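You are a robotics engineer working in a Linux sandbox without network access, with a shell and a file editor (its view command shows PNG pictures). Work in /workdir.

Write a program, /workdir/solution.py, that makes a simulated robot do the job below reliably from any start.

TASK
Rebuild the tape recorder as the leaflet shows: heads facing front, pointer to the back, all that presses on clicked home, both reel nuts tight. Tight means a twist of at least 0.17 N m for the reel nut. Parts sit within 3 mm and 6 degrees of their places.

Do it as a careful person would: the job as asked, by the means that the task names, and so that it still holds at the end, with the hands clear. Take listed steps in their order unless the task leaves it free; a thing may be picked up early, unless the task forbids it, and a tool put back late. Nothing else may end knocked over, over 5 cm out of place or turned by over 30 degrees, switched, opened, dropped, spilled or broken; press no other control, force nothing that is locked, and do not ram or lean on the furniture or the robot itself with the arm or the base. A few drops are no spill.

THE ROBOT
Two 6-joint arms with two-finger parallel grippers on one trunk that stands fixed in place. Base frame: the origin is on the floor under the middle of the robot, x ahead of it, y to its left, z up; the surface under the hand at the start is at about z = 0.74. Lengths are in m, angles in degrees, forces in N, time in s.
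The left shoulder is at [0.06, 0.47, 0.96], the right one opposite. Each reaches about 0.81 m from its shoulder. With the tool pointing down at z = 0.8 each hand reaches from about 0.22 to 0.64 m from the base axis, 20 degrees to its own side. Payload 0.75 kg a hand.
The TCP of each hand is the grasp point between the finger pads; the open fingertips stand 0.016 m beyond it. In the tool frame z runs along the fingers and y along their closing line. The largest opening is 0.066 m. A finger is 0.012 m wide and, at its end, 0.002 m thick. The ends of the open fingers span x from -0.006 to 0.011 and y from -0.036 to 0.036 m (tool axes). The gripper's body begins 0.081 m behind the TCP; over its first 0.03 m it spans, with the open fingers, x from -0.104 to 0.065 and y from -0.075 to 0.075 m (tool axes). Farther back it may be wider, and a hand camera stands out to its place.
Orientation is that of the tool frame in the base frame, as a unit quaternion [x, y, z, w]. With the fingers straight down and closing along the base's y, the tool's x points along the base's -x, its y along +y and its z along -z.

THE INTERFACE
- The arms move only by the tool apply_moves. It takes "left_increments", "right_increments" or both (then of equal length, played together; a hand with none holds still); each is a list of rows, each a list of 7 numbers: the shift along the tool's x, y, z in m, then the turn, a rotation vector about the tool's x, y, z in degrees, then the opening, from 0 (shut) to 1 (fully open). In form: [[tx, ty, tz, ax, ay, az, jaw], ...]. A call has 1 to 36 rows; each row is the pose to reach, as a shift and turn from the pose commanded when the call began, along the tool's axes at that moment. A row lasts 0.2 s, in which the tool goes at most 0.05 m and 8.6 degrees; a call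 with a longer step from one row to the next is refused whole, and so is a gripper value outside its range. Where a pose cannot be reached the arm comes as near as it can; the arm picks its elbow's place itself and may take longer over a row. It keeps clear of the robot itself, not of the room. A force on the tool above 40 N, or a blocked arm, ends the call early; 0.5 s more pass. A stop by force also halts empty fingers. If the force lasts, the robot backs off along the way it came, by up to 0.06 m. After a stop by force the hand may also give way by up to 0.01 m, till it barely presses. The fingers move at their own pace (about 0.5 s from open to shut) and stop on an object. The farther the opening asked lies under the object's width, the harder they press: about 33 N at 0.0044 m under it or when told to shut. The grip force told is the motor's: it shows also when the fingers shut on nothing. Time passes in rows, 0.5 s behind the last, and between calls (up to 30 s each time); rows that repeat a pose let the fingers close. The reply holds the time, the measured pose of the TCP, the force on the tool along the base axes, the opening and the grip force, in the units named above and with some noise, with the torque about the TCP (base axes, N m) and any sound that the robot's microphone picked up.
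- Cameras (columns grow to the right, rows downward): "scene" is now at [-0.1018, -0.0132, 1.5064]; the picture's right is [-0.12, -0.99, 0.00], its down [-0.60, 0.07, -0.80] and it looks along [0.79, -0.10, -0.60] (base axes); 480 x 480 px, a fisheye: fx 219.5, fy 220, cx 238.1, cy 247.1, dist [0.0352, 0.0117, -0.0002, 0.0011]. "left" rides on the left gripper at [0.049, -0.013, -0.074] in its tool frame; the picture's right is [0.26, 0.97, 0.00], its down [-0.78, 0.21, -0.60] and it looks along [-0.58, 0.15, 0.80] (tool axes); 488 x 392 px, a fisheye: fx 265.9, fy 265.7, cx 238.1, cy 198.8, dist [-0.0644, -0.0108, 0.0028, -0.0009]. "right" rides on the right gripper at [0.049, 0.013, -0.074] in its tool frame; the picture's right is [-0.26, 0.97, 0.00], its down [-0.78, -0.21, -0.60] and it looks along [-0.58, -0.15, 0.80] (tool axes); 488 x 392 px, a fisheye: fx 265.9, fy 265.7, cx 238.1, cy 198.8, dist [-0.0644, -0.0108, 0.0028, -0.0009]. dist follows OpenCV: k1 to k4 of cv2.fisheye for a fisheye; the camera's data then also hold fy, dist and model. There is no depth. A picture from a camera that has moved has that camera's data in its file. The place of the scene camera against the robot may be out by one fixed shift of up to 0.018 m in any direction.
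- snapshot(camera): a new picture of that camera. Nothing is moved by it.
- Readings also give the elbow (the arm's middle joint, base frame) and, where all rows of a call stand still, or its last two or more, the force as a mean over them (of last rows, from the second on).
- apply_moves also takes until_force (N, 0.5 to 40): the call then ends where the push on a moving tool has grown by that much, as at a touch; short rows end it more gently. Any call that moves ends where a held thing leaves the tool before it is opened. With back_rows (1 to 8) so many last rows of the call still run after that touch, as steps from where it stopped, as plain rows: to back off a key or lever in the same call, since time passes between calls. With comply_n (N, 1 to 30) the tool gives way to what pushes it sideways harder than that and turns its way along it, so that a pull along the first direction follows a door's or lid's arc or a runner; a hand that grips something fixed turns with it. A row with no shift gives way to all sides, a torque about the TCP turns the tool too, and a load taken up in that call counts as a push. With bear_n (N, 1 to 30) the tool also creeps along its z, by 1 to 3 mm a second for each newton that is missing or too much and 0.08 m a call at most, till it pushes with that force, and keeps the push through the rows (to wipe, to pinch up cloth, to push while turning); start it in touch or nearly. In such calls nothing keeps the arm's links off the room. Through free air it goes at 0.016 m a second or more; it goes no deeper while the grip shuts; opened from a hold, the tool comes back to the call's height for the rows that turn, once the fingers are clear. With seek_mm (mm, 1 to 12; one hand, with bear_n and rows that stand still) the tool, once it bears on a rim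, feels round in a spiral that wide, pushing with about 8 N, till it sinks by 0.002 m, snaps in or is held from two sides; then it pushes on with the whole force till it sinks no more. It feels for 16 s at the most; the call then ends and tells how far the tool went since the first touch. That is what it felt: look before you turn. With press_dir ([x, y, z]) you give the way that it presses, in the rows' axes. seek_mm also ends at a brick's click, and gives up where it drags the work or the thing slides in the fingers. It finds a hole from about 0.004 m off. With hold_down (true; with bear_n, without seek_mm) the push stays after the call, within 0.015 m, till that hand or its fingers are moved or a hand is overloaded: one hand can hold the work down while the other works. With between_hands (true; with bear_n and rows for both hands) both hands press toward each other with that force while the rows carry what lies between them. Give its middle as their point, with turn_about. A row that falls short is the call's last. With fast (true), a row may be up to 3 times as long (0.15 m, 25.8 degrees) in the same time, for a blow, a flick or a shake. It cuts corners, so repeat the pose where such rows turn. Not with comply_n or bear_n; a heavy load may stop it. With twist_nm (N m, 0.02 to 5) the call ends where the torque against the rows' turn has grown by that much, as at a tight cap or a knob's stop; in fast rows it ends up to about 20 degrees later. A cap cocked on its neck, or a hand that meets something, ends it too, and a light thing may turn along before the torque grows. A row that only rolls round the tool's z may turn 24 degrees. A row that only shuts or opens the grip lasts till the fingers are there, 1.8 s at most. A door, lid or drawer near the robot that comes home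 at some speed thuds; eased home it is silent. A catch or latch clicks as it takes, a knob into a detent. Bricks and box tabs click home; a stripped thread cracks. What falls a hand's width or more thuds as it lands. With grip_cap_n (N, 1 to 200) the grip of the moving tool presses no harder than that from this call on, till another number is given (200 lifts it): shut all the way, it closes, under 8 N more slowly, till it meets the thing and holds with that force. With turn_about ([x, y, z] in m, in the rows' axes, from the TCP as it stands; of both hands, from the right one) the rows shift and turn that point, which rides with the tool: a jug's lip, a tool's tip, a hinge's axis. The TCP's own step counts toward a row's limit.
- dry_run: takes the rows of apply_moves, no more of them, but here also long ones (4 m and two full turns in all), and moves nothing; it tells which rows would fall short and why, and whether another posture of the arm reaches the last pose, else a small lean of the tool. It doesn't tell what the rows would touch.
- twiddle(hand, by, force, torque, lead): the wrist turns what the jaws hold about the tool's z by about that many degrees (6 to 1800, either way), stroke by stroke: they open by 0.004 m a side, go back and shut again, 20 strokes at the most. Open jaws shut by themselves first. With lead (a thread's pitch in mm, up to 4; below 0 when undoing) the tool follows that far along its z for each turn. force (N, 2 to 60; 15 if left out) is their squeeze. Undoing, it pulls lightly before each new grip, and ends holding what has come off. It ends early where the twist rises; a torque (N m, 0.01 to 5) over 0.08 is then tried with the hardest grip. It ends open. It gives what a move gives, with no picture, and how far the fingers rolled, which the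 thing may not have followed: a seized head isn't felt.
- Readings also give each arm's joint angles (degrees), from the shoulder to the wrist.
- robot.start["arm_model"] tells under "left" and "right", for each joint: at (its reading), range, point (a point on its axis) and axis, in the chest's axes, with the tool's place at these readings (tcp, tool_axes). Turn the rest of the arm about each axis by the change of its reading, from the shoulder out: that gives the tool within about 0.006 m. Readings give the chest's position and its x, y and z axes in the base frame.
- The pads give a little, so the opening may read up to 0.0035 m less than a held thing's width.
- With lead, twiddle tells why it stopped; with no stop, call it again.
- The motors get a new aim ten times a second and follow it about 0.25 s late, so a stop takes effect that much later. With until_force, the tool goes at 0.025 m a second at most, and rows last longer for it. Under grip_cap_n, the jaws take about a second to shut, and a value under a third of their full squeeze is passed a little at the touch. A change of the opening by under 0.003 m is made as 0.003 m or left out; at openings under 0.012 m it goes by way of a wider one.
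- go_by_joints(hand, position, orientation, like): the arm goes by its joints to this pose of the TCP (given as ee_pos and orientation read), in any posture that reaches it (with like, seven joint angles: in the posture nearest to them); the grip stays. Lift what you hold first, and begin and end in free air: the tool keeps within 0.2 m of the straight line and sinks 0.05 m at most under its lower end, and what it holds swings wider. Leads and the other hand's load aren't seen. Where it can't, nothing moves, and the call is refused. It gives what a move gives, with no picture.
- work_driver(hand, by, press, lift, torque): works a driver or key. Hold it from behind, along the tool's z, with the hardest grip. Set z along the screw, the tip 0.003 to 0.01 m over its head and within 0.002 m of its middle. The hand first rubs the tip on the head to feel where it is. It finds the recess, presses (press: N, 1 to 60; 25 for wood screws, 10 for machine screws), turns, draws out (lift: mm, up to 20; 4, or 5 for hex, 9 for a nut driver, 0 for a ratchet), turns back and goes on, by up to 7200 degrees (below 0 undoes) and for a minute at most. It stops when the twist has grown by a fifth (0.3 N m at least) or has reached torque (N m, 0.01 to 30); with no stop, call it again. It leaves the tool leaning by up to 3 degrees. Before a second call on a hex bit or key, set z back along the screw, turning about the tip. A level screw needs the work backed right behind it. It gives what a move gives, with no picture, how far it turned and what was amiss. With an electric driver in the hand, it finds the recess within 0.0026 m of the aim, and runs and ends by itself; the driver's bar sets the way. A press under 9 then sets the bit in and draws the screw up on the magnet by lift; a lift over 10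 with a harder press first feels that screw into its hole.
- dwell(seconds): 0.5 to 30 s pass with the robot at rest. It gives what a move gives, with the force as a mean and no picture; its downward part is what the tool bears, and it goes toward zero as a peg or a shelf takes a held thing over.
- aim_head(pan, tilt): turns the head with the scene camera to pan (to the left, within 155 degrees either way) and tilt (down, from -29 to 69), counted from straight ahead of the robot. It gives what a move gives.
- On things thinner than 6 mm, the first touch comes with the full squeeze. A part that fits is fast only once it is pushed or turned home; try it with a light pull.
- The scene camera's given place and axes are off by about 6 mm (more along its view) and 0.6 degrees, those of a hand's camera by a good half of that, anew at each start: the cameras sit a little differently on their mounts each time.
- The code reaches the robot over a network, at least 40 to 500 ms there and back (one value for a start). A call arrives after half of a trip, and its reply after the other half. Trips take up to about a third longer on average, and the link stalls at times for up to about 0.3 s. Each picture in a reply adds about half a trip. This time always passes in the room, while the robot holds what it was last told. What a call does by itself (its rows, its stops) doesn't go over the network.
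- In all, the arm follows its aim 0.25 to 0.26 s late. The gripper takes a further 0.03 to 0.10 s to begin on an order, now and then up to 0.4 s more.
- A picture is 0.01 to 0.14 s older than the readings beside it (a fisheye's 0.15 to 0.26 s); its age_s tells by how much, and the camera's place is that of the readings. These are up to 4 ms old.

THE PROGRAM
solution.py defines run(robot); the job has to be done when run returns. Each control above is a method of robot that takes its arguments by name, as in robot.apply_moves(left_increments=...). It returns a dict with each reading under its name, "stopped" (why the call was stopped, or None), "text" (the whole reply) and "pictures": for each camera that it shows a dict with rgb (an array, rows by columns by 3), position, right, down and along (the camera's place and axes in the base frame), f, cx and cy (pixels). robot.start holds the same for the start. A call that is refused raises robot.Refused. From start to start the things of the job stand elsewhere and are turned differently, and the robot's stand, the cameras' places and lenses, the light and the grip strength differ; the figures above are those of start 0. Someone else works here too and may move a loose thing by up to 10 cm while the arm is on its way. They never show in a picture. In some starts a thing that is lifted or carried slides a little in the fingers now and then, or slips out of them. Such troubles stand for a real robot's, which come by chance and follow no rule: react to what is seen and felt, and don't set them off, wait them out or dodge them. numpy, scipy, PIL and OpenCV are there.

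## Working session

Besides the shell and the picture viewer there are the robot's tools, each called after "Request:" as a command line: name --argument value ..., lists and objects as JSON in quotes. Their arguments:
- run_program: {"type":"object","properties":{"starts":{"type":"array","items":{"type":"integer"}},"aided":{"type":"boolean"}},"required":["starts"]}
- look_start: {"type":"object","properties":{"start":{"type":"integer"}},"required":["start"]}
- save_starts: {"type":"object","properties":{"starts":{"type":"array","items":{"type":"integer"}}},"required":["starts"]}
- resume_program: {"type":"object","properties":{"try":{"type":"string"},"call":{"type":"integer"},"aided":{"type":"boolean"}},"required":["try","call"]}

Start 0 reads:
t: 0.0
left_ee_pos: [0.3456, 0.235, 1.0252]
left_orientation: [0.002, 1.0, 0.006, -0.008]
left_wrist_force: [0.0, 0.1, 0.0]
left_torque: [0.01, -0.01, 0.02]
left_opening: 0.0659
left_gripper_force: 0.0
left_joint angles: [39.5, 3.1, 0.0, 92.9, 0.0, 85.1, 39.2]
left_elbow: [0.118, 0.422, 1.256]
right_ee_pos: [0.344, -0.0783, 1.0328]
right_orientation: [-0.003, 1.0, -0.01, -0.006]
right_wrist_force: [0.2, -0.6, 0.0]
right_torque: [0.04, -0.04, 0.01]
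right_opening: 0.0659
right_gripper_force: 0.1
right_joint angles: [54.1, 27.2, 0.0, 56.5, 0.0, 97.6, 53.6]
right_elbow: [0.1722, -0.3159, 1.2]
chest position: [-0.0001, 0.0001, 0.9599]
chest axes: [[1.0, 0.0004, 0.0], [-0.0004, 1.0, 0.0], [0.0, 0.0, 1.0]]
head pan, tilt: [-7.2, 37.0]
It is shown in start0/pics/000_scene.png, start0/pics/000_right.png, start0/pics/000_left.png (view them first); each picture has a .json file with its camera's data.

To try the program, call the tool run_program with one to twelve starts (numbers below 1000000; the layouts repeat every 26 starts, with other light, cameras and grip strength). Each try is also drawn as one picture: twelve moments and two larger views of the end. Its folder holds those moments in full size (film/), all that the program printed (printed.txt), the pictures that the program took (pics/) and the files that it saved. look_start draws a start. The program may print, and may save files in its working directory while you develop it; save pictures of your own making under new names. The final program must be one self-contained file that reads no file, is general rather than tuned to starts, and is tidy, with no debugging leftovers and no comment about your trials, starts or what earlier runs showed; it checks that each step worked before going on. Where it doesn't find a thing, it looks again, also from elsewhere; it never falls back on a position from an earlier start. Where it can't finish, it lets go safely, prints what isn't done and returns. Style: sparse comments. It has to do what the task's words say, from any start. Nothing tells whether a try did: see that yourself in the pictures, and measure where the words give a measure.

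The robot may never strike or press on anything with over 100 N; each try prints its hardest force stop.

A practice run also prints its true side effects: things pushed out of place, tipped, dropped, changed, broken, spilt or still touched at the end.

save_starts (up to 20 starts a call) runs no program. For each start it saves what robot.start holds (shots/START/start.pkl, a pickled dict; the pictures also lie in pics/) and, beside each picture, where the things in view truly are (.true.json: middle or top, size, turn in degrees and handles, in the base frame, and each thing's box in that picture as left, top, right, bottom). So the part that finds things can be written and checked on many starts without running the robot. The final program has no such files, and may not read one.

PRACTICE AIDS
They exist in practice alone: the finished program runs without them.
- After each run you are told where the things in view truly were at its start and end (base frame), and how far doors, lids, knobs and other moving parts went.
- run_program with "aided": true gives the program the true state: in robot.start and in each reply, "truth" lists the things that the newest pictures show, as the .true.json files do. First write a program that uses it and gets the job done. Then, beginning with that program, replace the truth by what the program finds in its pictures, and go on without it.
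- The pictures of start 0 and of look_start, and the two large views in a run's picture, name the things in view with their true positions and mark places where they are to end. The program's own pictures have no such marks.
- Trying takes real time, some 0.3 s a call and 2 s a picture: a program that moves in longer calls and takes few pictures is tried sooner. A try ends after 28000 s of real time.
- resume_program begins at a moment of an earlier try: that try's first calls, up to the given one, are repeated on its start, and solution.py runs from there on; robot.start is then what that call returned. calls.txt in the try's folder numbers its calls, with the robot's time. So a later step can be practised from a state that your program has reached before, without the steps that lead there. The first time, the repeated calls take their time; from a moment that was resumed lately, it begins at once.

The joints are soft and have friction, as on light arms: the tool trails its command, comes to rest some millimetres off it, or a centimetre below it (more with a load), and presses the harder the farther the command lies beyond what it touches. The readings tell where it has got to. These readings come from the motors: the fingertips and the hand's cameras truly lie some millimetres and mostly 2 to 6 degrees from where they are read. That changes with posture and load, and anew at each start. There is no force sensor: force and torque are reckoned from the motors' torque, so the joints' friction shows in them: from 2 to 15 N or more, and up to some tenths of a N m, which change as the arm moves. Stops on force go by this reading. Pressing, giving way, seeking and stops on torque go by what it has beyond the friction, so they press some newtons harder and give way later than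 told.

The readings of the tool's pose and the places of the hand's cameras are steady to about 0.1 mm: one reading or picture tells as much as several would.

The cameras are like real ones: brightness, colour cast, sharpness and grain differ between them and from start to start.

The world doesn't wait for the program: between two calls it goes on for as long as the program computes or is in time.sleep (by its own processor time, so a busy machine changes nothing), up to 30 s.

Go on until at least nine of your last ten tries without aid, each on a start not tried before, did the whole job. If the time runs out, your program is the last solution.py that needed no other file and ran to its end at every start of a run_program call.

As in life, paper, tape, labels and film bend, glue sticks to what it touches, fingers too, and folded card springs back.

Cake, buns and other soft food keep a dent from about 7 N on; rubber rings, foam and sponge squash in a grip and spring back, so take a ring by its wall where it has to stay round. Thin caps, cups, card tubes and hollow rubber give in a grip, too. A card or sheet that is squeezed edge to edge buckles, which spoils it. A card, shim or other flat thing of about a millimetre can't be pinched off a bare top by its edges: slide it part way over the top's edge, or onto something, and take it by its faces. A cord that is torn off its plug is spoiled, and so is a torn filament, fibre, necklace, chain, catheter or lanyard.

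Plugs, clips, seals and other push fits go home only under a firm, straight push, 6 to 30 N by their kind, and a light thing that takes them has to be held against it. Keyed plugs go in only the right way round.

```bash
cd /workdir; ls -laR . | head -60; cat start0/pics/*.json; nproc; python3 -V; python3 -c "import cv2, scipy, numpy; print(cv2.__version__, scipy.__version__, numpy.__version__)"
```

```text
.:
total 16
drwxr-xr-x  4 agent agent 4096 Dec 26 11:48 .
drwxr-xr-x 22 root  root  4096 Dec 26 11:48 ..
drwxr-xr-x  2 agent agent 4096 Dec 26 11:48 pics
drwxr-xr-x  3 agent agent 4096 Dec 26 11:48 start0

./pics:
total 8
drwxr-xr-x 2 agent agent 4096 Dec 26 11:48 .
drwxr-xr-x 4 agent agent 4096 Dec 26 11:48 ..

./start0:
total 12
drwxr-xr-x 3 agent agent 4096 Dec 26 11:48 .
drwxr-xr-x 4 agent agent 4096 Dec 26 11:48 ..
drwxr-xr-x 2 agent agent 4096 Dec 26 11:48 pics

./start0/pics:
total 892
drwxr-xr-x 2 agent agent   4096 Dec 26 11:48 .
drwxr-xr-x 3 agent agent   4096 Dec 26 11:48 ..
-rw-r--r-- 1 agent agent    274 Jan  1  1970 000_left.json
-rw-r--r-- 1 agent agent 301181 Jan  1  1970 000_left.png
-rw-r--r-- 1 agent agent    279 Jan  1  1970 000_right.json
-rw-r--r-- 1 agent agent 288308 Jan  1  1970 000_right.png
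-rw-r--r-- 1 agent agent    276 Jan  1  1970 000_scene.json
-rw-r--r-- 1 agent agent 297867 Jan  1  1970 000_scene.png
{"position": [0.2967, 0.2211, 1.0992], "right": [-0.253, 0.9673, 0.0159], "down": [0.7853, 0.1958, 0.5873], "along": [0.565, 0.1611, -0.8092], "f": 265.9, "cx": 238.1, "cy": 198.8, "fy": 265.7, "dist": [-0.0644, -0.0108, 0.0028, -0.0009], "model": "fisheye", "age_s": 0.196}{"position": [0.2978, -0.0644, 1.1071], "right": [0.2489, 0.9683, -0.0216], "down": [0.7851, -0.1886, 0.5899], "along": [0.5671, -0.1638, -0.8071], "f": 265.9, "cx": 238.1, "cy": 198.8, "fy": 265.7, "dist": [-0.0644, -0.0108, 0.0028, -0.0009], "model": "fisheye", "age_s": 0.192}{"position": [-0.1018, -0.0132, 1.5064], "right": [-0.1242, -0.9923, 0.0], "down": [-0.597, 0.0747, -0.7987], "along": [0.7925, -0.0992, -0.6017], "f": 219.5, "cx": 238.1, "cy": 247.1, "fy": 220.0, "dist": [0.0352, 0.0117, -0.0002, 0.0011], "model": "fisheye", "age_s": 0.186}2
Python 3.13.15
4.12.0 1.16.1 2.3.5
```

View /workdir/start0/pics/000_scene.png

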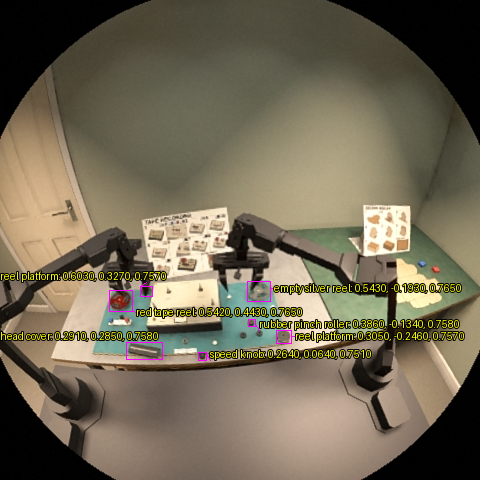

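View /workdir/start0/pics/000_right.png

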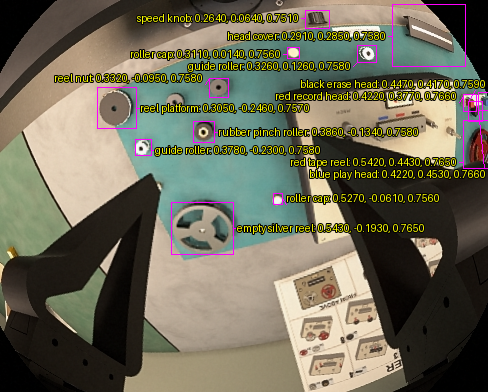

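View /workdir/start0/pics/000_left.png

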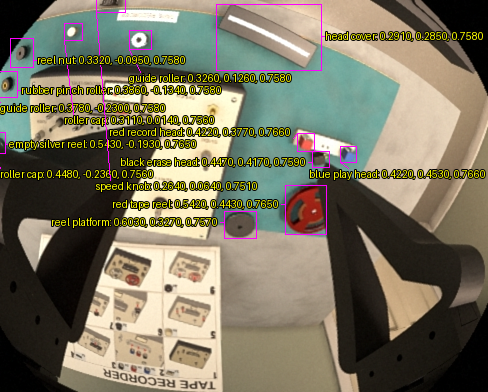

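Request:
save_starts --starts '[0,1,2,3,4,5,6,7,8,9,10,11,12,13,14,15,16,17,18,19]'

```text
shots/0: start.pkl, pics/000_scene.true.json, pics/000_right.true.json, pics/000_left.true.json
shots/1: start.pkl, pics/000_scene.true.json, pics/000_right.true.json, pics/000_left.true.json
shots/2: start.pkl, pics/000_scene.true.json, pics/000_right.true.json, pics/000_left.true.json
shots/3: start.pkl, pics/000_scene.true.json, pics/000_right.true.json, pics/000_left.true.json
shots/4: start.pkl, pics/000_scene.true.json, pics/000_right.true.json, pics/000_left.true.json
shots/5: start.pkl, pics/000_scene.true.json, pics/000_right.true.json, pics/000_left.true.json
shots/6: start.pkl, pics/000_scene.true.json, pics/000_right.true.json, pics/000_left.true.json
shots/7: start.pkl, pics/000_scene.true.json, pics/000_right.true.json, pics/000_left.true.json
shots/8: start.pkl, pics/000_scene.true.json, pics/000_right.true.json, pics/000_left.true.json
shots/9: start.pkl, pics/000_scene.true.json, pics/000_right.true.json, pics/000_left.true.json
shots/10: start.pkl, pics/000_scene.true.json, pics/000_right.true.json, pics/000_left.true.json
shots/11: start.pkl, pics/000_scene.true.json, pics/000_right.true.json, pics/000_left.true.json
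shots/12: start.pkl, pics/000_scene.true.json, pics/000_right.true.json, pics/000_left.true.json
shots/13: start.pkl, pics/000_scene.true.json, pics/000_right.true.json, pics/000_left.true.json
shots/14: start.pkl, pics/000_scene.true.json, pics/000_right.true.json, pics/000_left.true.json
shots/15: start.pkl, pics/000_scene.true.json, pics/000_right.true.json, pics/000_left.true.json
shots/16: start.pkl, pics/000_scene.true.json, pics/000_right.true.json, pics/000_left.true.json
shots/17: start.pkl, pics/000_scene.true.json, pics/000_right.true.json, pics/000_left.true.json
shots/18: start.pkl, pics/000_scene.true.json, pics/000_right.true.json, pics/000_left.true.json
shots/19: start.pkl, pics/000_scene.true.json, pics/000_right.true.json, pics/000_left.true.json
```

Request:
look_start --start 1

```text
t: 0.0
left_ee_pos: [0.2845, 0.0501, 1.0705]
left_orientation: [0.003, 1.0, 0.01, -0.006]
left_wrist_force: [-0.2, 0.3, -0.2]
left_torque: [0.04, 0.0, 0.0]
left_opening: 0.0661
left_gripper_force: 0.1
left_joint angles: [61.8, 26.9, 0.0, 49.7, 0.1, 104.7, 61.5]
left_elbow: [0.1488, 0.3031, 1.1999]
right_ee_pos: [0.3507, -0.2268, 1.0623]
right_orientation: [-0.002, 1.0, -0.007, -0.008]
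right_wrist_force: [1.3, 0.3, 0.7]
right_torque: [0.01, 0.04, 0.01]
right_opening: 0.0661
right_gripper_force: 0.1
right_joint angles: [39.9, 4.6, 0.0, 83.9, 0.0, 92.8, 39.7]
right_elbow: [0.1241, -0.417, 1.2541]
chest position: [0.0001, -0.0001, 0.9602]
chest axes: [[1.0, 0.0, 0.0], [0.0, 1.0, 0.0], [0.0, 0.0, 1.0]]
head pan, tilt: [-9.9, 53.0]
pictures: runs/002_start1/pics/000_scene.png, runs/002_start1/pics/000_right.png, runs/002_start1/pics/000_left.png
```

```bash
cd /workdir; cat shots/0/pics/*.true.json; echo; python3 -c "
import pickle
s=pickle.load(open('shots/0/start.pkl','rb'))
for k,v in s.items():
    if k=='pictures':
        for c,p in v.items(): print(c,{a:(b if a!='rgb' else b.shape) for a,b in p.items()})
    else: print(k,':',v)
"; ls -R shots/0 runs
```

```text
{"time_s": 0.0, "things": [{"name": "guide roller", "centre": [0.326, 0.126, 0.758], "size": [0.019, 0.019, 0.014], "yaw": 139.0, "tilt": 0, "foot_top_z": [0.751, 0.765], "box": [129, 30, 151, 49]}, {"name": "guide roller", "centre": [0.378, -0.23, 0.758], "size": [0.019, 0.019, 0.014], "yaw": 173.0, "tilt": 0, "foot_top_z": [0.751, 0.765], "box": [-18, 77, -11, 90]}, {"name": "rubber pinch roller", "centre": [0.386, -0.134, 0.758], "size": [0.025, 0.025, 0.014], "yaw": -13.0, "tilt": 0, "foot_top_z": [0.751, 0.765], "box": [-3, 71, 17, 97]}, {"name": "reel platform", "centre": [0.603, 0.327, 0.757], "size": [0.054, 0.053, 0.012], "yaw": -5.0, "tilt": 0, "foot_top_z": [0.751, 0.763], "box": [224, 211, 256, 238]}, {"name": "reel platform", "centre": [0.305, -0.246, 0.757], "size": [0.054, 0.053, 0.012], "yaw": -42.0, "tilt": 0, "foot_top_z": [0.751, 0.763]}, {"name": "red tape reel", "centre": [0.542, 0.443, 0.765], "size": [0.101, 0.101, 0.011], "yaw": -110.0, "tilt": 0, "foot_top_z": [0.76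, 0.771], "box": [285, 185, 326, 234]}, {"name": "empty silver reel", "centre": [0.543, -0.193, 0.765], "size": [0.101, 0.101, 0.011], "yaw": -70.0, "tilt": 0, "foot_top_z": [0.76, 0.771], "box": [-17, 132, 5, 153]}, {"name": "black erase head", "centre": [0.447, 0.417, 0.759], "size": [0.016, 0.019, 0.027], "yaw": 32.0, "tilt": 90, "foot_top_z": [0.751, 0.767], "box": [312, 151, 329, 167]}, {"name": "red record head", "centre": [0.422, 0.377, 0.766], "size": [0.016, 0.019, 0.027], "yaw": -90.0, "tilt": 0, "foot_top_z": [0.752, 0.779], "box": [297, 133, 314, 151]}, {"name": "blue play head", "centre": [0.422, 0.453, 0.766], "size": [0.016, 0.019, 0.027], "yaw": -90.0, "tilt": 0, "foot_top_z": [0.752, 0.779], "box": [340, 146, 356, 162]}, {"name": "head cover", "centre": [0.291, 0.285, 0.758], "size": [0.124, 0.038, 0.015], "yaw": -101.0, "tilt": 0, "foot_top_z": [0.751, 0.766], "box": [216, 4, 321, 70]}, {"name": "roller cap", "centre": [0.527, -0.061, 0.756], "size": [0.015, 0.015, 0.011], "yaw": 76.0, "tilt": 0, "foot_top_z": [0.751, 0.762]}, {"name": "roller cap", "centre": [0.311, 0.014, 0.756], "size": [0.015, 0.015, 0.011], "yaw": -33.0, "tilt": 0, "foot_top_z": [0.751, 0.762], "box": [64, 23, 82, 40]}, {"name": "roller cap", "centre": [0.448, -0.236, 0.756], "size": [0.015, 0.015, 0.011], "yaw": -58.0, "tilt": 0, "foot_top_z": [0.751, 0.762], "box": [-22, 111, -13, 124]}, {"name": "speed knob", "centre": [0.264, 0.064, 0.751], "size": [0.022, 0.022, 0.018], "yaw": 87.0, "tilt": 90, "foot_top_z": [0.738, 0.764], "box": [96, -12, 125, 12]}, {"name": "reel nut", "centre": [0.332, -0.095, 0.758], "size": [0.023, 0.023, 0.014], "yaw": -90.0, "tilt": 0, "foot_top_z": [0.751, 0.765], "box": [10, 38, 33, 67]}]}{"time_s": 0.0, "things": [{"name": "guide roller", "centre":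 [0.326, 0.126, 0.758], "size": [0.019, 0.019, 0.014], "yaw": 139.0, "tilt": 0, "foot_top_z": [0.751, 0.765], "box": [357, 45, 376, 62]}, {"name": "guide roller", "centre": [0.378, -0.23, 0.758], "size": [0.019, 0.019, 0.014], "yaw": 173.0, "tilt": 0, "foot_top_z": [0.751, 0.765], "box": [135, 139, 151, 155]}, {"name": "rubber pinch roller", "centre": [0.386, -0.134, 0.758], "size": [0.025, 0.025, 0.014], "yaw": -13.0, "tilt": 0, "foot_top_z": [0.751, 0.765], "box": [193, 121, 214, 142]}, {"name": "reel platform", "centre": [0.603, 0.327, 0.757], "size": [0.054, 0.053, 0.012], "yaw": -5.0, "tilt": 0, "foot_top_z": [0.751, 0.763]}, {"name": "reel platform", "centre": [0.305, -0.246, 0.757], "size": [0.054, 0.053, 0.012], "yaw": -42.0, "tilt": 0, "foot_top_z": [0.751, 0.763], "box": [97, 87, 136, 128]}, {"name": "red tape reel", "centre": [0.542, 0.443, 0.765], "size": [0.101, 0.101, 0.011], "yaw": -110.0, "tilt": 0, "foot_top_z": [0.76, 0.771], "box": [463, 120, 494, 168]}, {"name": "empty silver reel", "centre": [0.543, -0.193, 0.765], "size": [0.101, 0.101, 0.011], "yaw": -70.0, "tilt": 0, "foot_top_z": [0.76, 0.771], "box": [171, 202, 233, 254]}, {"name": "black erase head", "centre": [0.447, 0.417, 0.759], "size": [0.016, 0.019, 0.027], "yaw": 32.0, "tilt": 90, "foot_top_z": [0.751, 0.767], "box": [468, 101, 482, 121]}, {"name": "red record head", "centre": [0.422, 0.377, 0.766], "size": [0.016, 0.019, 0.027], "yaw": -90.0, "tilt": 0, "foot_top_z": [0.752, 0.779], "box": [463, 94, 476, 111]}, {"name": "blue play head", "centre": [0.422, 0.453, 0.766], "size": [0.016, 0.019, 0.027], "yaw": -90.0, "tilt": 0, "foot_top_z": [0.752, 0.779], "box": [478, 92, 491, 110]}, {"name": "head cover", "centre": [0.291, 0.285, 0.758], "size": [0.124, 0.038, 0.015], "yaw": -101.0, "tilt":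 0, "foot_top_z": [0.751, 0.766], "box": [392, 4, 465, 66]}, {"name": "roller cap", "centre": [0.527, -0.061, 0.756], "size": [0.015, 0.015, 0.011], "yaw": 76.0, "tilt": 0, "foot_top_z": [0.751, 0.762], "box": [273, 193, 282, 204]}, {"name": "roller cap", "centre": [0.311, 0.014, 0.756], "size": [0.015, 0.015, 0.011], "yaw": -33.0, "tilt": 0, "foot_top_z": [0.751, 0.762], "box": [287, 47, 299, 58]}, {"name": "roller cap", "centre": [0.448, -0.236, 0.756], "size": [0.015, 0.015, 0.011], "yaw": -58.0, "tilt": 0, "foot_top_z": [0.751, 0.762]}, {"name": "speed knob", "centre": [0.264, 0.064, 0.751], "size": [0.022, 0.022, 0.018], "yaw": 87.0, "tilt": 90, "foot_top_z": [0.738, 0.764], "box": [305, 10, 329, 28]}, {"name": "reel nut", "centre": [0.332, -0.095, 0.758], "size": [0.023, 0.023, 0.014], "yaw": -90.0, "tilt": 0, "foot_top_z": [0.751, 0.765], "box": [209, 78, 228, 97]}]}{"time_s": 0.0, "things": [{"name": "guide roller", "centre": [0.326, 0.126, 0.758], "size": [0.019, 0.019, 0.014], "yaw": 139.0, "tilt": 0, "foot_top_z": [0.751, 0.765]}, {"name": "guide roller", "centre": [0.378, -0.23, 0.758], "size": [0.019, 0.019, 0.014], "yaw": 173.0, "tilt": 0, "foot_top_z": [0.751, 0.765]}, {"name": "rubber pinch roller", "centre": [0.386, -0.134, 0.758], "size": [0.025, 0.025, 0.014], "yaw": -13.0, "tilt": 0, "foot_top_z": [0.751, 0.765], "box": [248, 319, 255, 326]}, {"name": "reel platform", "centre": [0.603, 0.327, 0.757], "size": [0.054, 0.053, 0.012], "yaw": -5.0, "tilt": 0, "foot_top_z": [0.751, 0.763], "box": [140, 286, 152, 296]}, {"name": "reel platform", "centre": [0.305, -0.246, 0.757], "size": [0.054, 0.053, 0.012], "yaw": -42.0, "tilt": 0, "foot_top_z": [0.751, 0.763], "box": [276, 330, 291, 343]}, {"name": "red tape reel", "centre": [0.542, 0.443, 0.765], "size":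 [0.101, 0.101, 0.011], "yaw": -110.0, "tilt": 0, "foot_top_z": [0.76, 0.771], "box": [109, 290, 132, 311]}, {"name": "empty silver reel", "centre": [0.543, -0.193, 0.765], "size": [0.101, 0.101, 0.011], "yaw": -70.0, "tilt": 0, "foot_top_z": [0.76, 0.771], "box": [247, 281, 270, 301]}, {"name": "black erase head", "centre": [0.447, 0.417, 0.759], "size": [0.016, 0.019, 0.027], "yaw": 32.0, "tilt": 90, "foot_top_z": [0.751, 0.767]}, {"name": "red record head", "centre": [0.422, 0.377, 0.766], "size": [0.016, 0.019, 0.027], "yaw": -90.0, "tilt": 0, "foot_top_z": [0.752, 0.779]}, {"name": "blue play head", "centre": [0.422, 0.453, 0.766], "size": [0.016, 0.019, 0.027], "yaw": -90.0, "tilt": 0, "foot_top_z": [0.752, 0.779]}, {"name": "head cover", "centre": [0.291, 0.285, 0.758], "size": [0.124, 0.038, 0.015], "yaw": -101.0, "tilt": 0, "foot_top_z": [0.751, 0.766], "box": [126, 342, 162, 359]}, {"name": "roller cap", "centre": [0.527, -0.061, 0.756], "size": [0.015, 0.015, 0.011], "yaw": 76.0, "tilt": 0, "foot_top_z": [0.751, 0.762]}, {"name": "roller cap", "centre": [0.311, 0.014, 0.756], "size": [0.015, 0.015, 0.011], "yaw": -33.0, "tilt": 0, "foot_top_z": [0.751, 0.762]}, {"name": "roller cap", "centre": [0.448, -0.236, 0.756], "size": [0.015, 0.015, 0.011], "yaw": -58.0, "tilt": 0, "foot_top_z": [0.751, 0.762]}, {"name": "speed knob", "centre": [0.264, 0.064, 0.751], "size": [0.022, 0.022, 0.018], "yaw": 87.0, "tilt": 90, "foot_top_z": [0.738, 0.764], "box": [198, 352, 206, 360]}, {"name": "reel nut", "centre": [0.332, -0.095, 0.758], "size": [0.023, 0.023, 0.014], "yaw": -90.0, "tilt": 0, "foot_top_z": [0.751, 0.765]}]}
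stopped : None
text : t: 0.0
left_ee_pos: [0.3456, 0.235, 1.0252]
left_orientation: [0.002, 1.0, 0.006, -0.008]
left_wrist_force: [0.0, 0.1, 0.0]
left_torque: [0.01, -0.01, 0.02]
left_opening: 0.0659
left_gripper_force: 0.0
left_joint angles: [39.5, 3.1, 0.0, 92.9, 0.0, 85.1, 39.2]
left_elbow: [0.118, 0.422, 1.256]
right_ee_pos: [0.344, -0.0783, 1.0328]
right_orientation: [-0.003, 1.0, -0.01, -0.006]
right_wrist_force: [0.2, -0.6, 0.0]
right_torque: [0.04, -0.04, 0.01]
right_opening: 0.0659
right_gripper_force: 0.1
right_joint angles: [54.1, 27.2, 0.0, 56.5, 0.0, 97.6, 53.6]
right_elbow: [0.1722, -0.3159, 1.2]
chest position: [-0.0001, 0.0001, 0.9599]
chest axes: [[1.0, 0.0004, 0.0], [-0.0004, 1.0, 0.0], [0.0, 0.0, 1.0]]
head pan, tilt: [-7.2, 37.0]
t : 0.0
left_ee_pos : [0.3456, 0.235, 1.0252]
left_orientation : [0.002, 1.0, 0.006, -0.008]
left_wrist_force : [0.0, 0.1, 0.0]
left_torque : [0.01, -0.01, 0.02]
left_opening : 0.0659
left_gripper_force : 0.0
left_joint angles : [39.5, 3.1, 0.0, 92.9, 0.0, 85.1, 39.2]
left_elbow : [0.118, 0.422, 1.256]
right_ee_pos : [0.344, -0.0783, 1.0328]
right_orientation : [-0.003, 1.0, -0.01, -0.006]
right_wrist_force : [0.2, -0.6, 0.0]
right_torque : [0.04, -0.04, 0.01]
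right_opening : 0.0659
right_gripper_force : 0.1
right_joint angles : [54.1, 27.2, 0.0, 56.5, 0.0, 97.6, 53.6]
right_elbow : [0.1722, -0.3159, 1.2]
chest position : [-0.0001, 0.0001, 0.9599]
chest axes : [[1.0, 0.0004, 0.0], [-0.0004, 1.0, 0.0], [0.0, 0.0, 1.0]]
head pan, tilt : [-7.2, 37.0]
scene {'position': array([-0.1018, -0.0132,  1.5064]), 'right': array([-0.1242, -0.9923,  0.    ]), 'down': array([-0.597 ,  0.0747, -0.7987]), 'along': array([ 0.7925, -0.0992, -0.6017]), 'f': 219.5, 'cx': 238.1, 'cy': 247.1, 'fy': 220.0, 'dist': array([ 0.0352,  0.0117, -0.0002,  0.0011]), 'model': 'fisheye', 'age_s': 0.186, 'rgb': (480, 480, 3)}
right {'position': array([ 0.2978, -0.0644,  1.1071]), 'right': array([ 0.2489,  0.9683, -0.0216]), 'down': array([ 0.7851, -0.1886,  0.5899]), 'along': array([ 0.5671, -0.1638, -0.8071]), 'f': 265.9, 'cx': 238.1, 'cy': 198.8, 'fy': 265.7, 'dist': array([-0.0644, -0.0108,  0.0028, -0.0009]), 'model': 'fisheye', 'age_s': 0.192, 'rgb': (392, 488, 3)}
left {'position': array([0.2967, 0.2211, 1.0992]), 'right': array([-0.253 ,  0.9673,  0.0159]), 'down': array([0.7853, 0.1958, 0.5873]), 'along': array([ 0.565 ,  0.1611, -0.8092]), 'f': 265.9, 'cx': 238.1, 'cy': 198.8, 'fy': 265.7, 'dist': array([-0.0644, -0.0108,  0.0028, -0.0009]), 'model': 'fisheye', 'age_s': 0.196, 'rgb': (392, 488, 3)}
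arm_model : {'left': {'at': [39.47, 3.12, 0.0, 92.88, 0.02, 85.14, 39.22], 'range': [[-175.0, 175.0], [-104.0, 70.0], [0.0, 0.0], [2.0, 178.0], [-175.0, 175.0], [-105.0, 126.0], [-175.0, 175.0]], 'point': [[0.06, 0.47, -0.048], [0.06, 0.47, 0.0], [0.06, 0.47, 0.0], [0.1185, 0.4218, 0.2963], [0.2721, 0.2954, 0.2754], [0.3488, 0.2322, 0.2649], [0.3472, 0.2335, 0.1602]], 'axis': [[0.0, 0.0, -1.0], [0.6357, 0.772, 0.0], [0.0, 0.0, 0.0], [0.6357, 0.772, 0.0], [-0.7677, 0.6322, 0.1046], [0.6356, 0.772, -0.0004], [0.0156, -0.0123, 0.9998]], 'slides': [False, False, False, False, False, False, False], 'tcp': [0.3458, 0.2346, 0.0652], 'tool_axes': [[-0.9999, 0.0034, 0.0148], [0.0036, 0.9999, 0.0123], [-0.0148, 0.0123, -0.9998]]}, 'right': {'at': [54.06, 27.2, 0.0, 56.52, -0.01, 97.62, 53.63], 'range': [[-175.0, 175.0], [-104.0, 70.0], [0.0, 0.0], [2.0, 178.0], [-175.0, 175.0], [-105.0, 126.0], [-175.0, 175.0]], 'point': [[0.06, -0.47, -0.0481], [0.06, -0.47, 0.0], [0.06, -0.47, 0.0], [0.1716, -0.3161, 0.2396], [0.2882, -0.1551, 0.2615], [0.3466, -0.0747, 0.2724], [0.3452, -0.0767, 0.1677]], 'axis': [[0.0, 0.0, 1.0], [-0.8096, 0.5869, 0.0], [0.0, 0.0, 0.0], [-0.8096, 0.5869, 0.0], [0.5834, 0.8048, 0.1094], [-0.8096, 0.5869, -0.0001], [-0.0136, -0.0189, -0.9997]], 'slides': [False, False, False, False, False, False, False], 'tcp': [0.3439, -0.0785, 0.0728], 'tool_axes': [[-0.9999, -0.0067, 0.0129], [-0.0069, 0.9998, -0.0188], [-0.0128, -0.0189, -0.9997]]}}
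runs:
002_start1

runs/002_start1:
pics

runs/002_start1/pics:
000_left.json
000_left.png
000_right.json
000_right.png
000_scene.json
000_scene.png

shots/0:
pics
start.pkl

shots/0/pics:
000_left.json
000_left.png
000_left.true.json
000_right.json
000_right.png
000_right.true.json
000_scene.json
000_scene.png
000_scene.true.json
```

View /workdir/runs/002_start1/pics/000_scene.png

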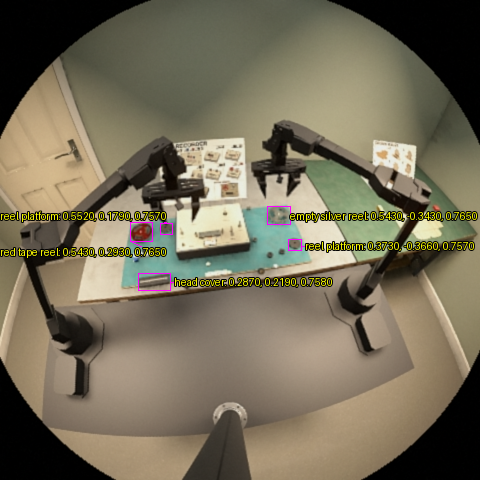

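```bash
cd /workdir; mkdir -p v; python3 -c "
import pickle, cv2, numpy as np
for n in [0,1]:
    s=pickle.load(open(f'shots/{n}/start.pkl','rb'))
    a=s['scene']['rgb']
    ims=[cv2.resize(s[c]['rgb'][::-1,::-1],None,fx=2,fy=2,interpolation=cv2.INTER_CUBIC) for c in ['left','right']]
    cv2.imwrite(f'v/h{n}.png',np.hstack(ims)[...,::-1])
    cv2.imwrite(f'v/s{n}.png',cv2.resize(a[120:380,60:340],None,fx=4,fy=4,interpolation=cv2.INTER_CUBIC)[...,::-1])
"
python3 - <<'E'
import json,glob
for n in range(20):
    d={}
    for c in ['scene','left','right']:
        for t in json.load(open(f'/workdir/shots/{n}/pics/000_{c}.true.json'))['things']:
            d[(t['name'],tuple(t['centre']))]=t
    print(n, len(d))
    for k in sorted(d): 
        t=d[k]
        if n<4: print('   ',t['name'],t['centre'],t['size'],t['yaw'],t['tilt'],t['foot_top_z'], {a:b for a,b in t.items() if a not in ('name','centre','size','yaw','tilt','foot_top_z','box')})
E
```

```text
0 16
    black erase head [0.447, 0.417, 0.759] [0.016, 0.019, 0.027] 32.0 90 [0.751, 0.767] {}
    blue play head [0.422, 0.453, 0.766] [0.016, 0.019, 0.027] -90.0 0 [0.752, 0.779] {}
    empty silver reel [0.543, -0.193, 0.765] [0.101, 0.101, 0.011] -70.0 0 [0.76, 0.771] {}
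    guide roller [0.326, 0.126, 0.758] [0.019, 0.019, 0.014] 139.0 0 [0.751, 0.765] {}
    guide roller [0.378, -0.23, 0.758] [0.019, 0.019, 0.014] 173.0 0 [0.751, 0.765] {}
    head cover [0.291, 0.285, 0.758] [0.124, 0.038, 0.015] -101.0 0 [0.751, 0.766] {}
    red record head [0.422, 0.377, 0.766] [0.016, 0.019, 0.027] -90.0 0 [0.752, 0.779] {}
    red tape reel [0.542, 0.443, 0.765] [0.101, 0.101, 0.011] -110.0 0 [0.76, 0.771] {}
    reel nut [0.332, -0.095, 0.758] [0.023, 0.023, 0.014] -90.0 0 [0.751, 0.765] {}
    reel platform [0.305, -0.246, 0.757] [0.054, 0.053, 0.012] -42.0 0 [0.751, 0.763] {}
    reel platform [0.603, 0.327, 0.757] [0.054, 0.053, 0.012] -5.0 0 [0.751, 0.763] {}
    roller cap [0.311, 0.014, 0.756] [0.015, 0.015, 0.011] -33.0 0 [0.751, 0.762] {}
    roller cap [0.448, -0.236, 0.756] [0.015, 0.015, 0.011] -58.0 0 [0.751, 0.762] {}
    roller cap [0.527, -0.061, 0.756] [0.015, 0.015, 0.011] 76.0 0 [0.751, 0.762] {}
    rubber pinch roller [0.386, -0.134, 0.758] [0.025, 0.025, 0.014] -13.0 0 [0.751, 0.765] {}
    speed knob [0.264, 0.064, 0.751] [0.022, 0.022, 0.018] 87.0 90 [0.738, 0.764] {}
1 16
    black erase head [0.422, 0.265, 0.766] [0.016, 0.019, 0.027] -90.0 0 [0.752, 0.779] {}
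    blue play head [0.397, 0.307, 0.759] [0.016, 0.019, 0.027] 25.0 90 [0.751, 0.767] {}
    empty silver reel [0.543, -0.343, 0.765] [0.101, 0.101, 0.011] -70.0 0 [0.76, 0.771] {}
    guide roller [0.418, -0.202, 0.758] [0.019, 0.019, 0.014] 85.0 0 [0.751, 0.765] {}
    guide roller [0.608, -0.214, 0.758] [0.019, 0.019, 0.014] -19.0 0 [0.751, 0.765] {}
    head cover [0.287, 0.219, 0.758] [0.124, 0.038, 0.015] -88.0 0 [0.751, 0.766] {}
    red record head [0.422, 0.227, 0.766] [0.016, 0.019, 0.027] -90.0 0 [0.752, 0.779] {}
    red tape reel [0.543, 0.293, 0.765] [0.101, 0.101, 0.011] -110.0 0 [0.76, 0.771] {}
    reel nut [0.332, -0.245, 0.758] [0.023, 0.023, 0.014] -90.0 0 [0.751, 0.765] {}
    reel platform [0.373, -0.366, 0.757] [0.054, 0.053, 0.012] -55.0 0 [0.751, 0.763] {}
    reel platform [0.552, 0.179, 0.757] [0.054, 0.053, 0.012] -90.0 0 [0.751, 0.763] {}
    roller cap [0.278, -0.253, 0.756] [0.015, 0.015, 0.011] 12.0 0 [0.751, 0.762] {}
    roller cap [0.281, -0.073, 0.756] [0.015, 0.015, 0.011] -29.0 0 [0.751, 0.762] {}
    roller cap [0.33, 0.003, 0.756] [0.015, 0.015, 0.011] -62.0 0 [0.751, 0.762] {}
    rubber pinch roller [0.268, -0.194, 0.753] [0.025, 0.025, 0.014] 154.0 36 [0.738, 0.768] {}
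    speed knob [0.253, 0.094, 0.751] [0.022, 0.022, 0.018] 50.0 90 [0.736, 0.766] {}
2 16
    black erase head [0.472, 0.315, 0.766] [0.016, 0.019, 0.027] -90.0 0 [0.752, 0.779] {}
    blue play head [0.472, 0.353, 0.766] [0.016, 0.019, 0.027] -90.0 0 [0.752, 0.779] {}
    empty silver reel [0.593, -0.293, 0.765] [0.101, 0.101, 0.011] -70.0 0 [0.76, 0.771] {}
    guide roller [0.373, -0.125, 0.758] [0.019, 0.019, 0.014] 89.0 0 [0.751, 0.765] {}
    guide roller [0.375, -0.308, 0.758] [0.019, 0.019, 0.014] -63.0 0 [0.751, 0.765] {}
    head cover [0.374, 0.147, 0.758] [0.124, 0.038, 0.015] 87.0 0 [0.751, 0.766] {}
    red record head [0.472, 0.277, 0.766] [0.016, 0.019, 0.027] -90.0 0 [0.752, 0.779] {}
    red tape reel [0.593, 0.343, 0.765] [0.101, 0.101, 0.011] -110.0 0 [0.76, 0.771] {}
    reel nut [0.4, -0.184, 0.758] [0.023, 0.023, 0.014] 97.0 0 [0.751, 0.765] {}
    reel platform [0.653, 0.237, 0.757] [0.054, 0.053, 0.012] -86.0 0 [0.751, 0.763] {}
    reel platform [0.706, -0.148, 0.746] [0.054, 0.053, 0.012] 137.0 0 [0.74, 0.752] {}
    roller cap [0.303, -0.122, 0.745] [0.015, 0.015, 0.011] 77.0 0 [0.74, 0.751] {}
    roller cap [0.318, 0.022, 0.747] [0.015, 0.015, 0.011] 81.0 86 [0.736, 0.758] {}
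    roller cap [0.492, -0.332, 0.756] [0.015, 0.015, 0.011] 25.0 0 [0.751, 0.762] {}
    rubber pinch roller [0.319, -0.187, 0.754] [0.025, 0.025, 0.014] 98.0 40 [0.739, 0.769] {}
    speed knob [0.31, 0.268, 0.751] [0.022, 0.022, 0.018] -99.0 86 [0.735, 0.767] {}
3 16
    black erase head [0.472, 0.265, 0.766] [0.016, 0.019, 0.027] -90.0 0 [0.752, 0.779] {}
    blue play head [0.472, 0.303, 0.766] [0.016, 0.019, 0.027] -90.0 0 [0.752, 0.779] {}
    empty silver reel [0.593, -0.343, 0.765] [0.101, 0.101, 0.011] -70.0 0 [0.76, 0.771] {}
    guide roller [0.382, -0.07, 0.758] [0.019, 0.019, 0.014] 125.0 0 [0.751, 0.765] {}
    guide roller [0.414, -0.205, 0.758] [0.019, 0.019, 0.014] -157.0 0 [0.751, 0.765] {}
    head cover [0.37, 0.151, 0.758] [0.124, 0.038, 0.015] 97.0 0 [0.751, 0.766] {}
    red record head [0.472, 0.227, 0.766] [0.016, 0.019, 0.027] -90.0 0 [0.752, 0.779] {}
    red tape reel [0.592, 0.293, 0.765] [0.101, 0.101, 0.011] -110.0 0 [0.76, 0.771] {}
    reel nut [0.37, -0.227, 0.758] [0.023, 0.023, 0.014] 127.0 0 [0.751, 0.765] {}
    reel platform [0.602, 0.179, 0.757] [0.054, 0.053, 0.012] -90.0 0 [0.751, 0.763] {}
    reel platform [0.684, -0.23, 0.753] [0.054, 0.053, 0.012] 179.0 15 [0.74, 0.765] {}
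    roller cap [0.302, -0.37, 0.745] [0.015, 0.015, 0.011] -134.0 180 [0.74, 0.751] {}
    roller cap [0.358, -0.401, 0.756] [0.015, 0.015, 0.011] 123.0 0 [0.751, 0.762] {}
    roller cap [0.363, -0.013, 0.756] [0.015, 0.015, 0.011] 12.0 0 [0.751, 0.762] {}
    rubber pinch roller [0.526, -0.248, 0.758] [0.025, 0.025, 0.014] -112.0 0 [0.751, 0.765] {}
    speed knob [0.304, 0.121, 0.749] [0.022, 0.022, 0.018] 177.0 0 [0.74, 0.758] {}
4 16
5 16
6 16
7 16
8 16
9 16
10 16
11 16
12 16
13 16
14 16
15 16
16 16
17 16
18 16
19 16Traceback (most recent call last):
  File "<string>", line 5, in <module>
    a=s['scene']['rgb']
      ~^^^^^^^^^
KeyError: 'scene'
```

View /workdir/v/h0.png

```text
The path /workdir/v/h0.png does not exist. Please provide a valid path.
```

View /workdir/v/s0.png

```text
The path /workdir/v/s0.png does not exist. Please provide a valid path.
```

```bash
cd /workdir; mkdir -p v; python3 -c "
import pickle, cv2, numpy as np
for n in [0,1]:
    s=pickle.load(open(f'shots/{n}/start.pkl','rb'))['pictures']
    a=s['scene']['rgb']
    ims=[cv2.resize(s[c]['rgb'][::-1,::-1],None,fx=2,fy=2,interpolation=cv2.INTER_CUBIC) for c in ['left','right']]
    cv2.imwrite(f'v/h{n}.png',np.hstack(ims)[...,::-1])
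    cv2.imwrite(f'v/s{n}.png',cv2.resize(a[120:380,60:340],None,fx=4,fy=4,interpolation=cv2.INTER_CUBIC)[...,::-1])
"
python3 - <<'E'
import json,glob
for n in range(20):
    d={}
    for c in ['scene','left','right']:
        for t in json.load(open(f'/workdir/shots/{n}/pics/000_{c}.true.json'))['things']:
            d[(t['name'],tuple(t['centre']))]=t
    r=[t for t in d.values() if t['name']=='red tape reel'][0]
    s=[t for t in d.values() if t['name']=='empty silver reel'][0]
    print(n, r['centre'], s['centre'], [ (t['name'],t['centre'],t['tilt']) for t in d.values() if t['tilt']>3 or t['foot_top_z'][0]<0.749])
E
```

```text
0 [0.542, 0.443, 0.765] [0.543, -0.193, 0.765] [('black erase head', [0.447, 0.417, 0.759], 90), ('speed knob', [0.264, 0.064, 0.751], 90)]
1 [0.543, 0.293, 0.765] [0.543, -0.343, 0.765] [('rubber pinch roller', [0.268, -0.194, 0.753], 36), ('blue play head', [0.397, 0.307, 0.759], 90), ('speed knob', [0.253, 0.094, 0.751], 90)]
2 [0.593, 0.343, 0.765] [0.593, -0.293, 0.765] [('rubber pinch roller', [0.319, -0.187, 0.754], 40), ('reel platform', [0.706, -0.148, 0.746], 0), ('roller cap', [0.318, 0.022, 0.747], 86), ('roller cap', [0.303, -0.122, 0.745], 0), ('speed knob', [0.31, 0.268, 0.751], 86)]
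3 [0.592, 0.293, 0.765] [0.593, -0.343, 0.765] [('reel platform', [0.684, -0.23, 0.753], 15), ('roller cap', [0.302, -0.37, 0.745], 180), ('speed knob', [0.304, 0.121, 0.749], 0)]
4 [0.593, 0.293, 0.765] [0.593, -0.343, 0.765] [('rubber pinch roller', [0.319, -0.384, 0.754], 44), ('roller cap', [0.307, -0.09, 0.745], 0), ('speed knob', [0.306, 0.252, 0.751], 90)]
5 [0.593, 0.243, 0.765] [0.593, -0.393, 0.765] [('guide roller', [0.307, -0.059, 0.747], 0), ('rubber pinch roller', [0.315, -0.175, 0.752], 29)]
6 [0.593, 0.343, 0.765] [0.593, -0.293, 0.765] [('guide roller', [0.302, -0.127, 0.747], 0), ('rubber pinch roller', [0.396, -0.374, 0.753], 37), ('reel platform', [0.321, -0.223, 0.755], 21), ('speed knob', [0.479, 0.436, 0.751], 90)]
7 [0.593, 0.343, 0.765] [0.593, -0.293, 0.765] [('speed knob', [0.311, 0.024, 0.751], 90)]
8 [0.543, 0.443, 0.765] [0.543, -0.193, 0.765] [('guide roller', [0.262, 0.108, 0.747], 0), ('rubber pinch roller', [0.267, -0.098, 0.753], 32), ('speed knob', [0.265, 0.392, 0.754], 34)]
9 [0.593, 0.393, 0.765] [0.593, -0.243, 0.765] [('reel platform', [0.323, 0.18, 0.756], 23), ('roller cap', [0.306, 0.019, 0.745], 0)]
10 [0.592, 0.343, 0.765] [0.593, -0.293, 0.765] [('guide roller', [0.514, -0.387, 0.747], 0), ('roller cap', [0.301, -0.021, 0.745], 0), ('speed knob', [0.458, 0.438, 0.751], 90)]
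11 [0.592, 0.393, 0.765] [0.593, -0.243, 0.765] [('rubber pinch roller', [0.695, -0.14, 0.747], 0), ('black erase head', [0.446, 0.365, 0.759], 90), ('red record head', [0.454, 0.306, 0.759], 90), ('blue play head', [0.452, 0.431, 0.759], 90)]
12 [0.593, 0.243, 0.765] [0.593, -0.393, 0.765] [('rubber pinch roller', [0.318, -0.278, 0.753], 37), ('reel platform', [0.47, 0.341, 0.752], 12), ('blue play head', [0.456, 0.276, 0.759], 90), ('roller cap', [0.305, -0.222, 0.745], 180), ('speed knob', [0.692, 0.249, 0.749], 0)]
13 [0.593, 0.393, 0.765] [0.593, -0.243, 0.765] [('guide roller', [0.309, 0.005, 0.75], 90), ('rubber pinch roller', [0.694, -0.129, 0.747], 0), ('red record head', [0.445, 0.326, 0.759], 90), ('roller cap', [0.318, -0.049, 0.745], 0)]
14 [0.593, 0.343, 0.765] [0.593, -0.293, 0.765] [('rubber pinch roller', [0.694, -0.26, 0.747], 0), ('reel platform', [0.321, -0.321, 0.755], 22), ('blue play head', [0.488, 0.375, 0.759], 90), ('speed knob', [0.694, 0.337, 0.749], 0)]
15 [0.543, 0.293, 0.765] [0.543, -0.343, 0.765] [('guide roller', [0.637, -0.284, 0.747], 0)]
16 [0.543, 0.393, 0.765] [0.543, -0.243, 0.765] [('rubber pinch roller', [0.645, -0.18, 0.747], 0), ('reel platform', [0.65, 0.291, 0.746], 0), ('roller cap', [0.268, -0.137, 0.745], 0)]
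17 [0.542, 0.393, 0.765] [0.543, -0.243, 0.765] [('guide roller', [0.268, -0.204, 0.75], 90), ('black erase head', [0.434, 0.365, 0.766], 8), ('roller cap', [0.648, -0.158, 0.745], 0)]
18 [0.542, 0.393, 0.765] [0.543, -0.243, 0.765] [('rubber pinch roller', [0.647, -0.218, 0.747], 0)]
19 [0.542, 0.293, 0.765] [0.543, -0.343, 0.765] [('reel platform', [0.307, -0.45, 0.746], 0), ('roller cap', [0.493, -0.48, 0.745], 0), ('roller cap', [0.645, -0.333, 0.745], 0)]
```

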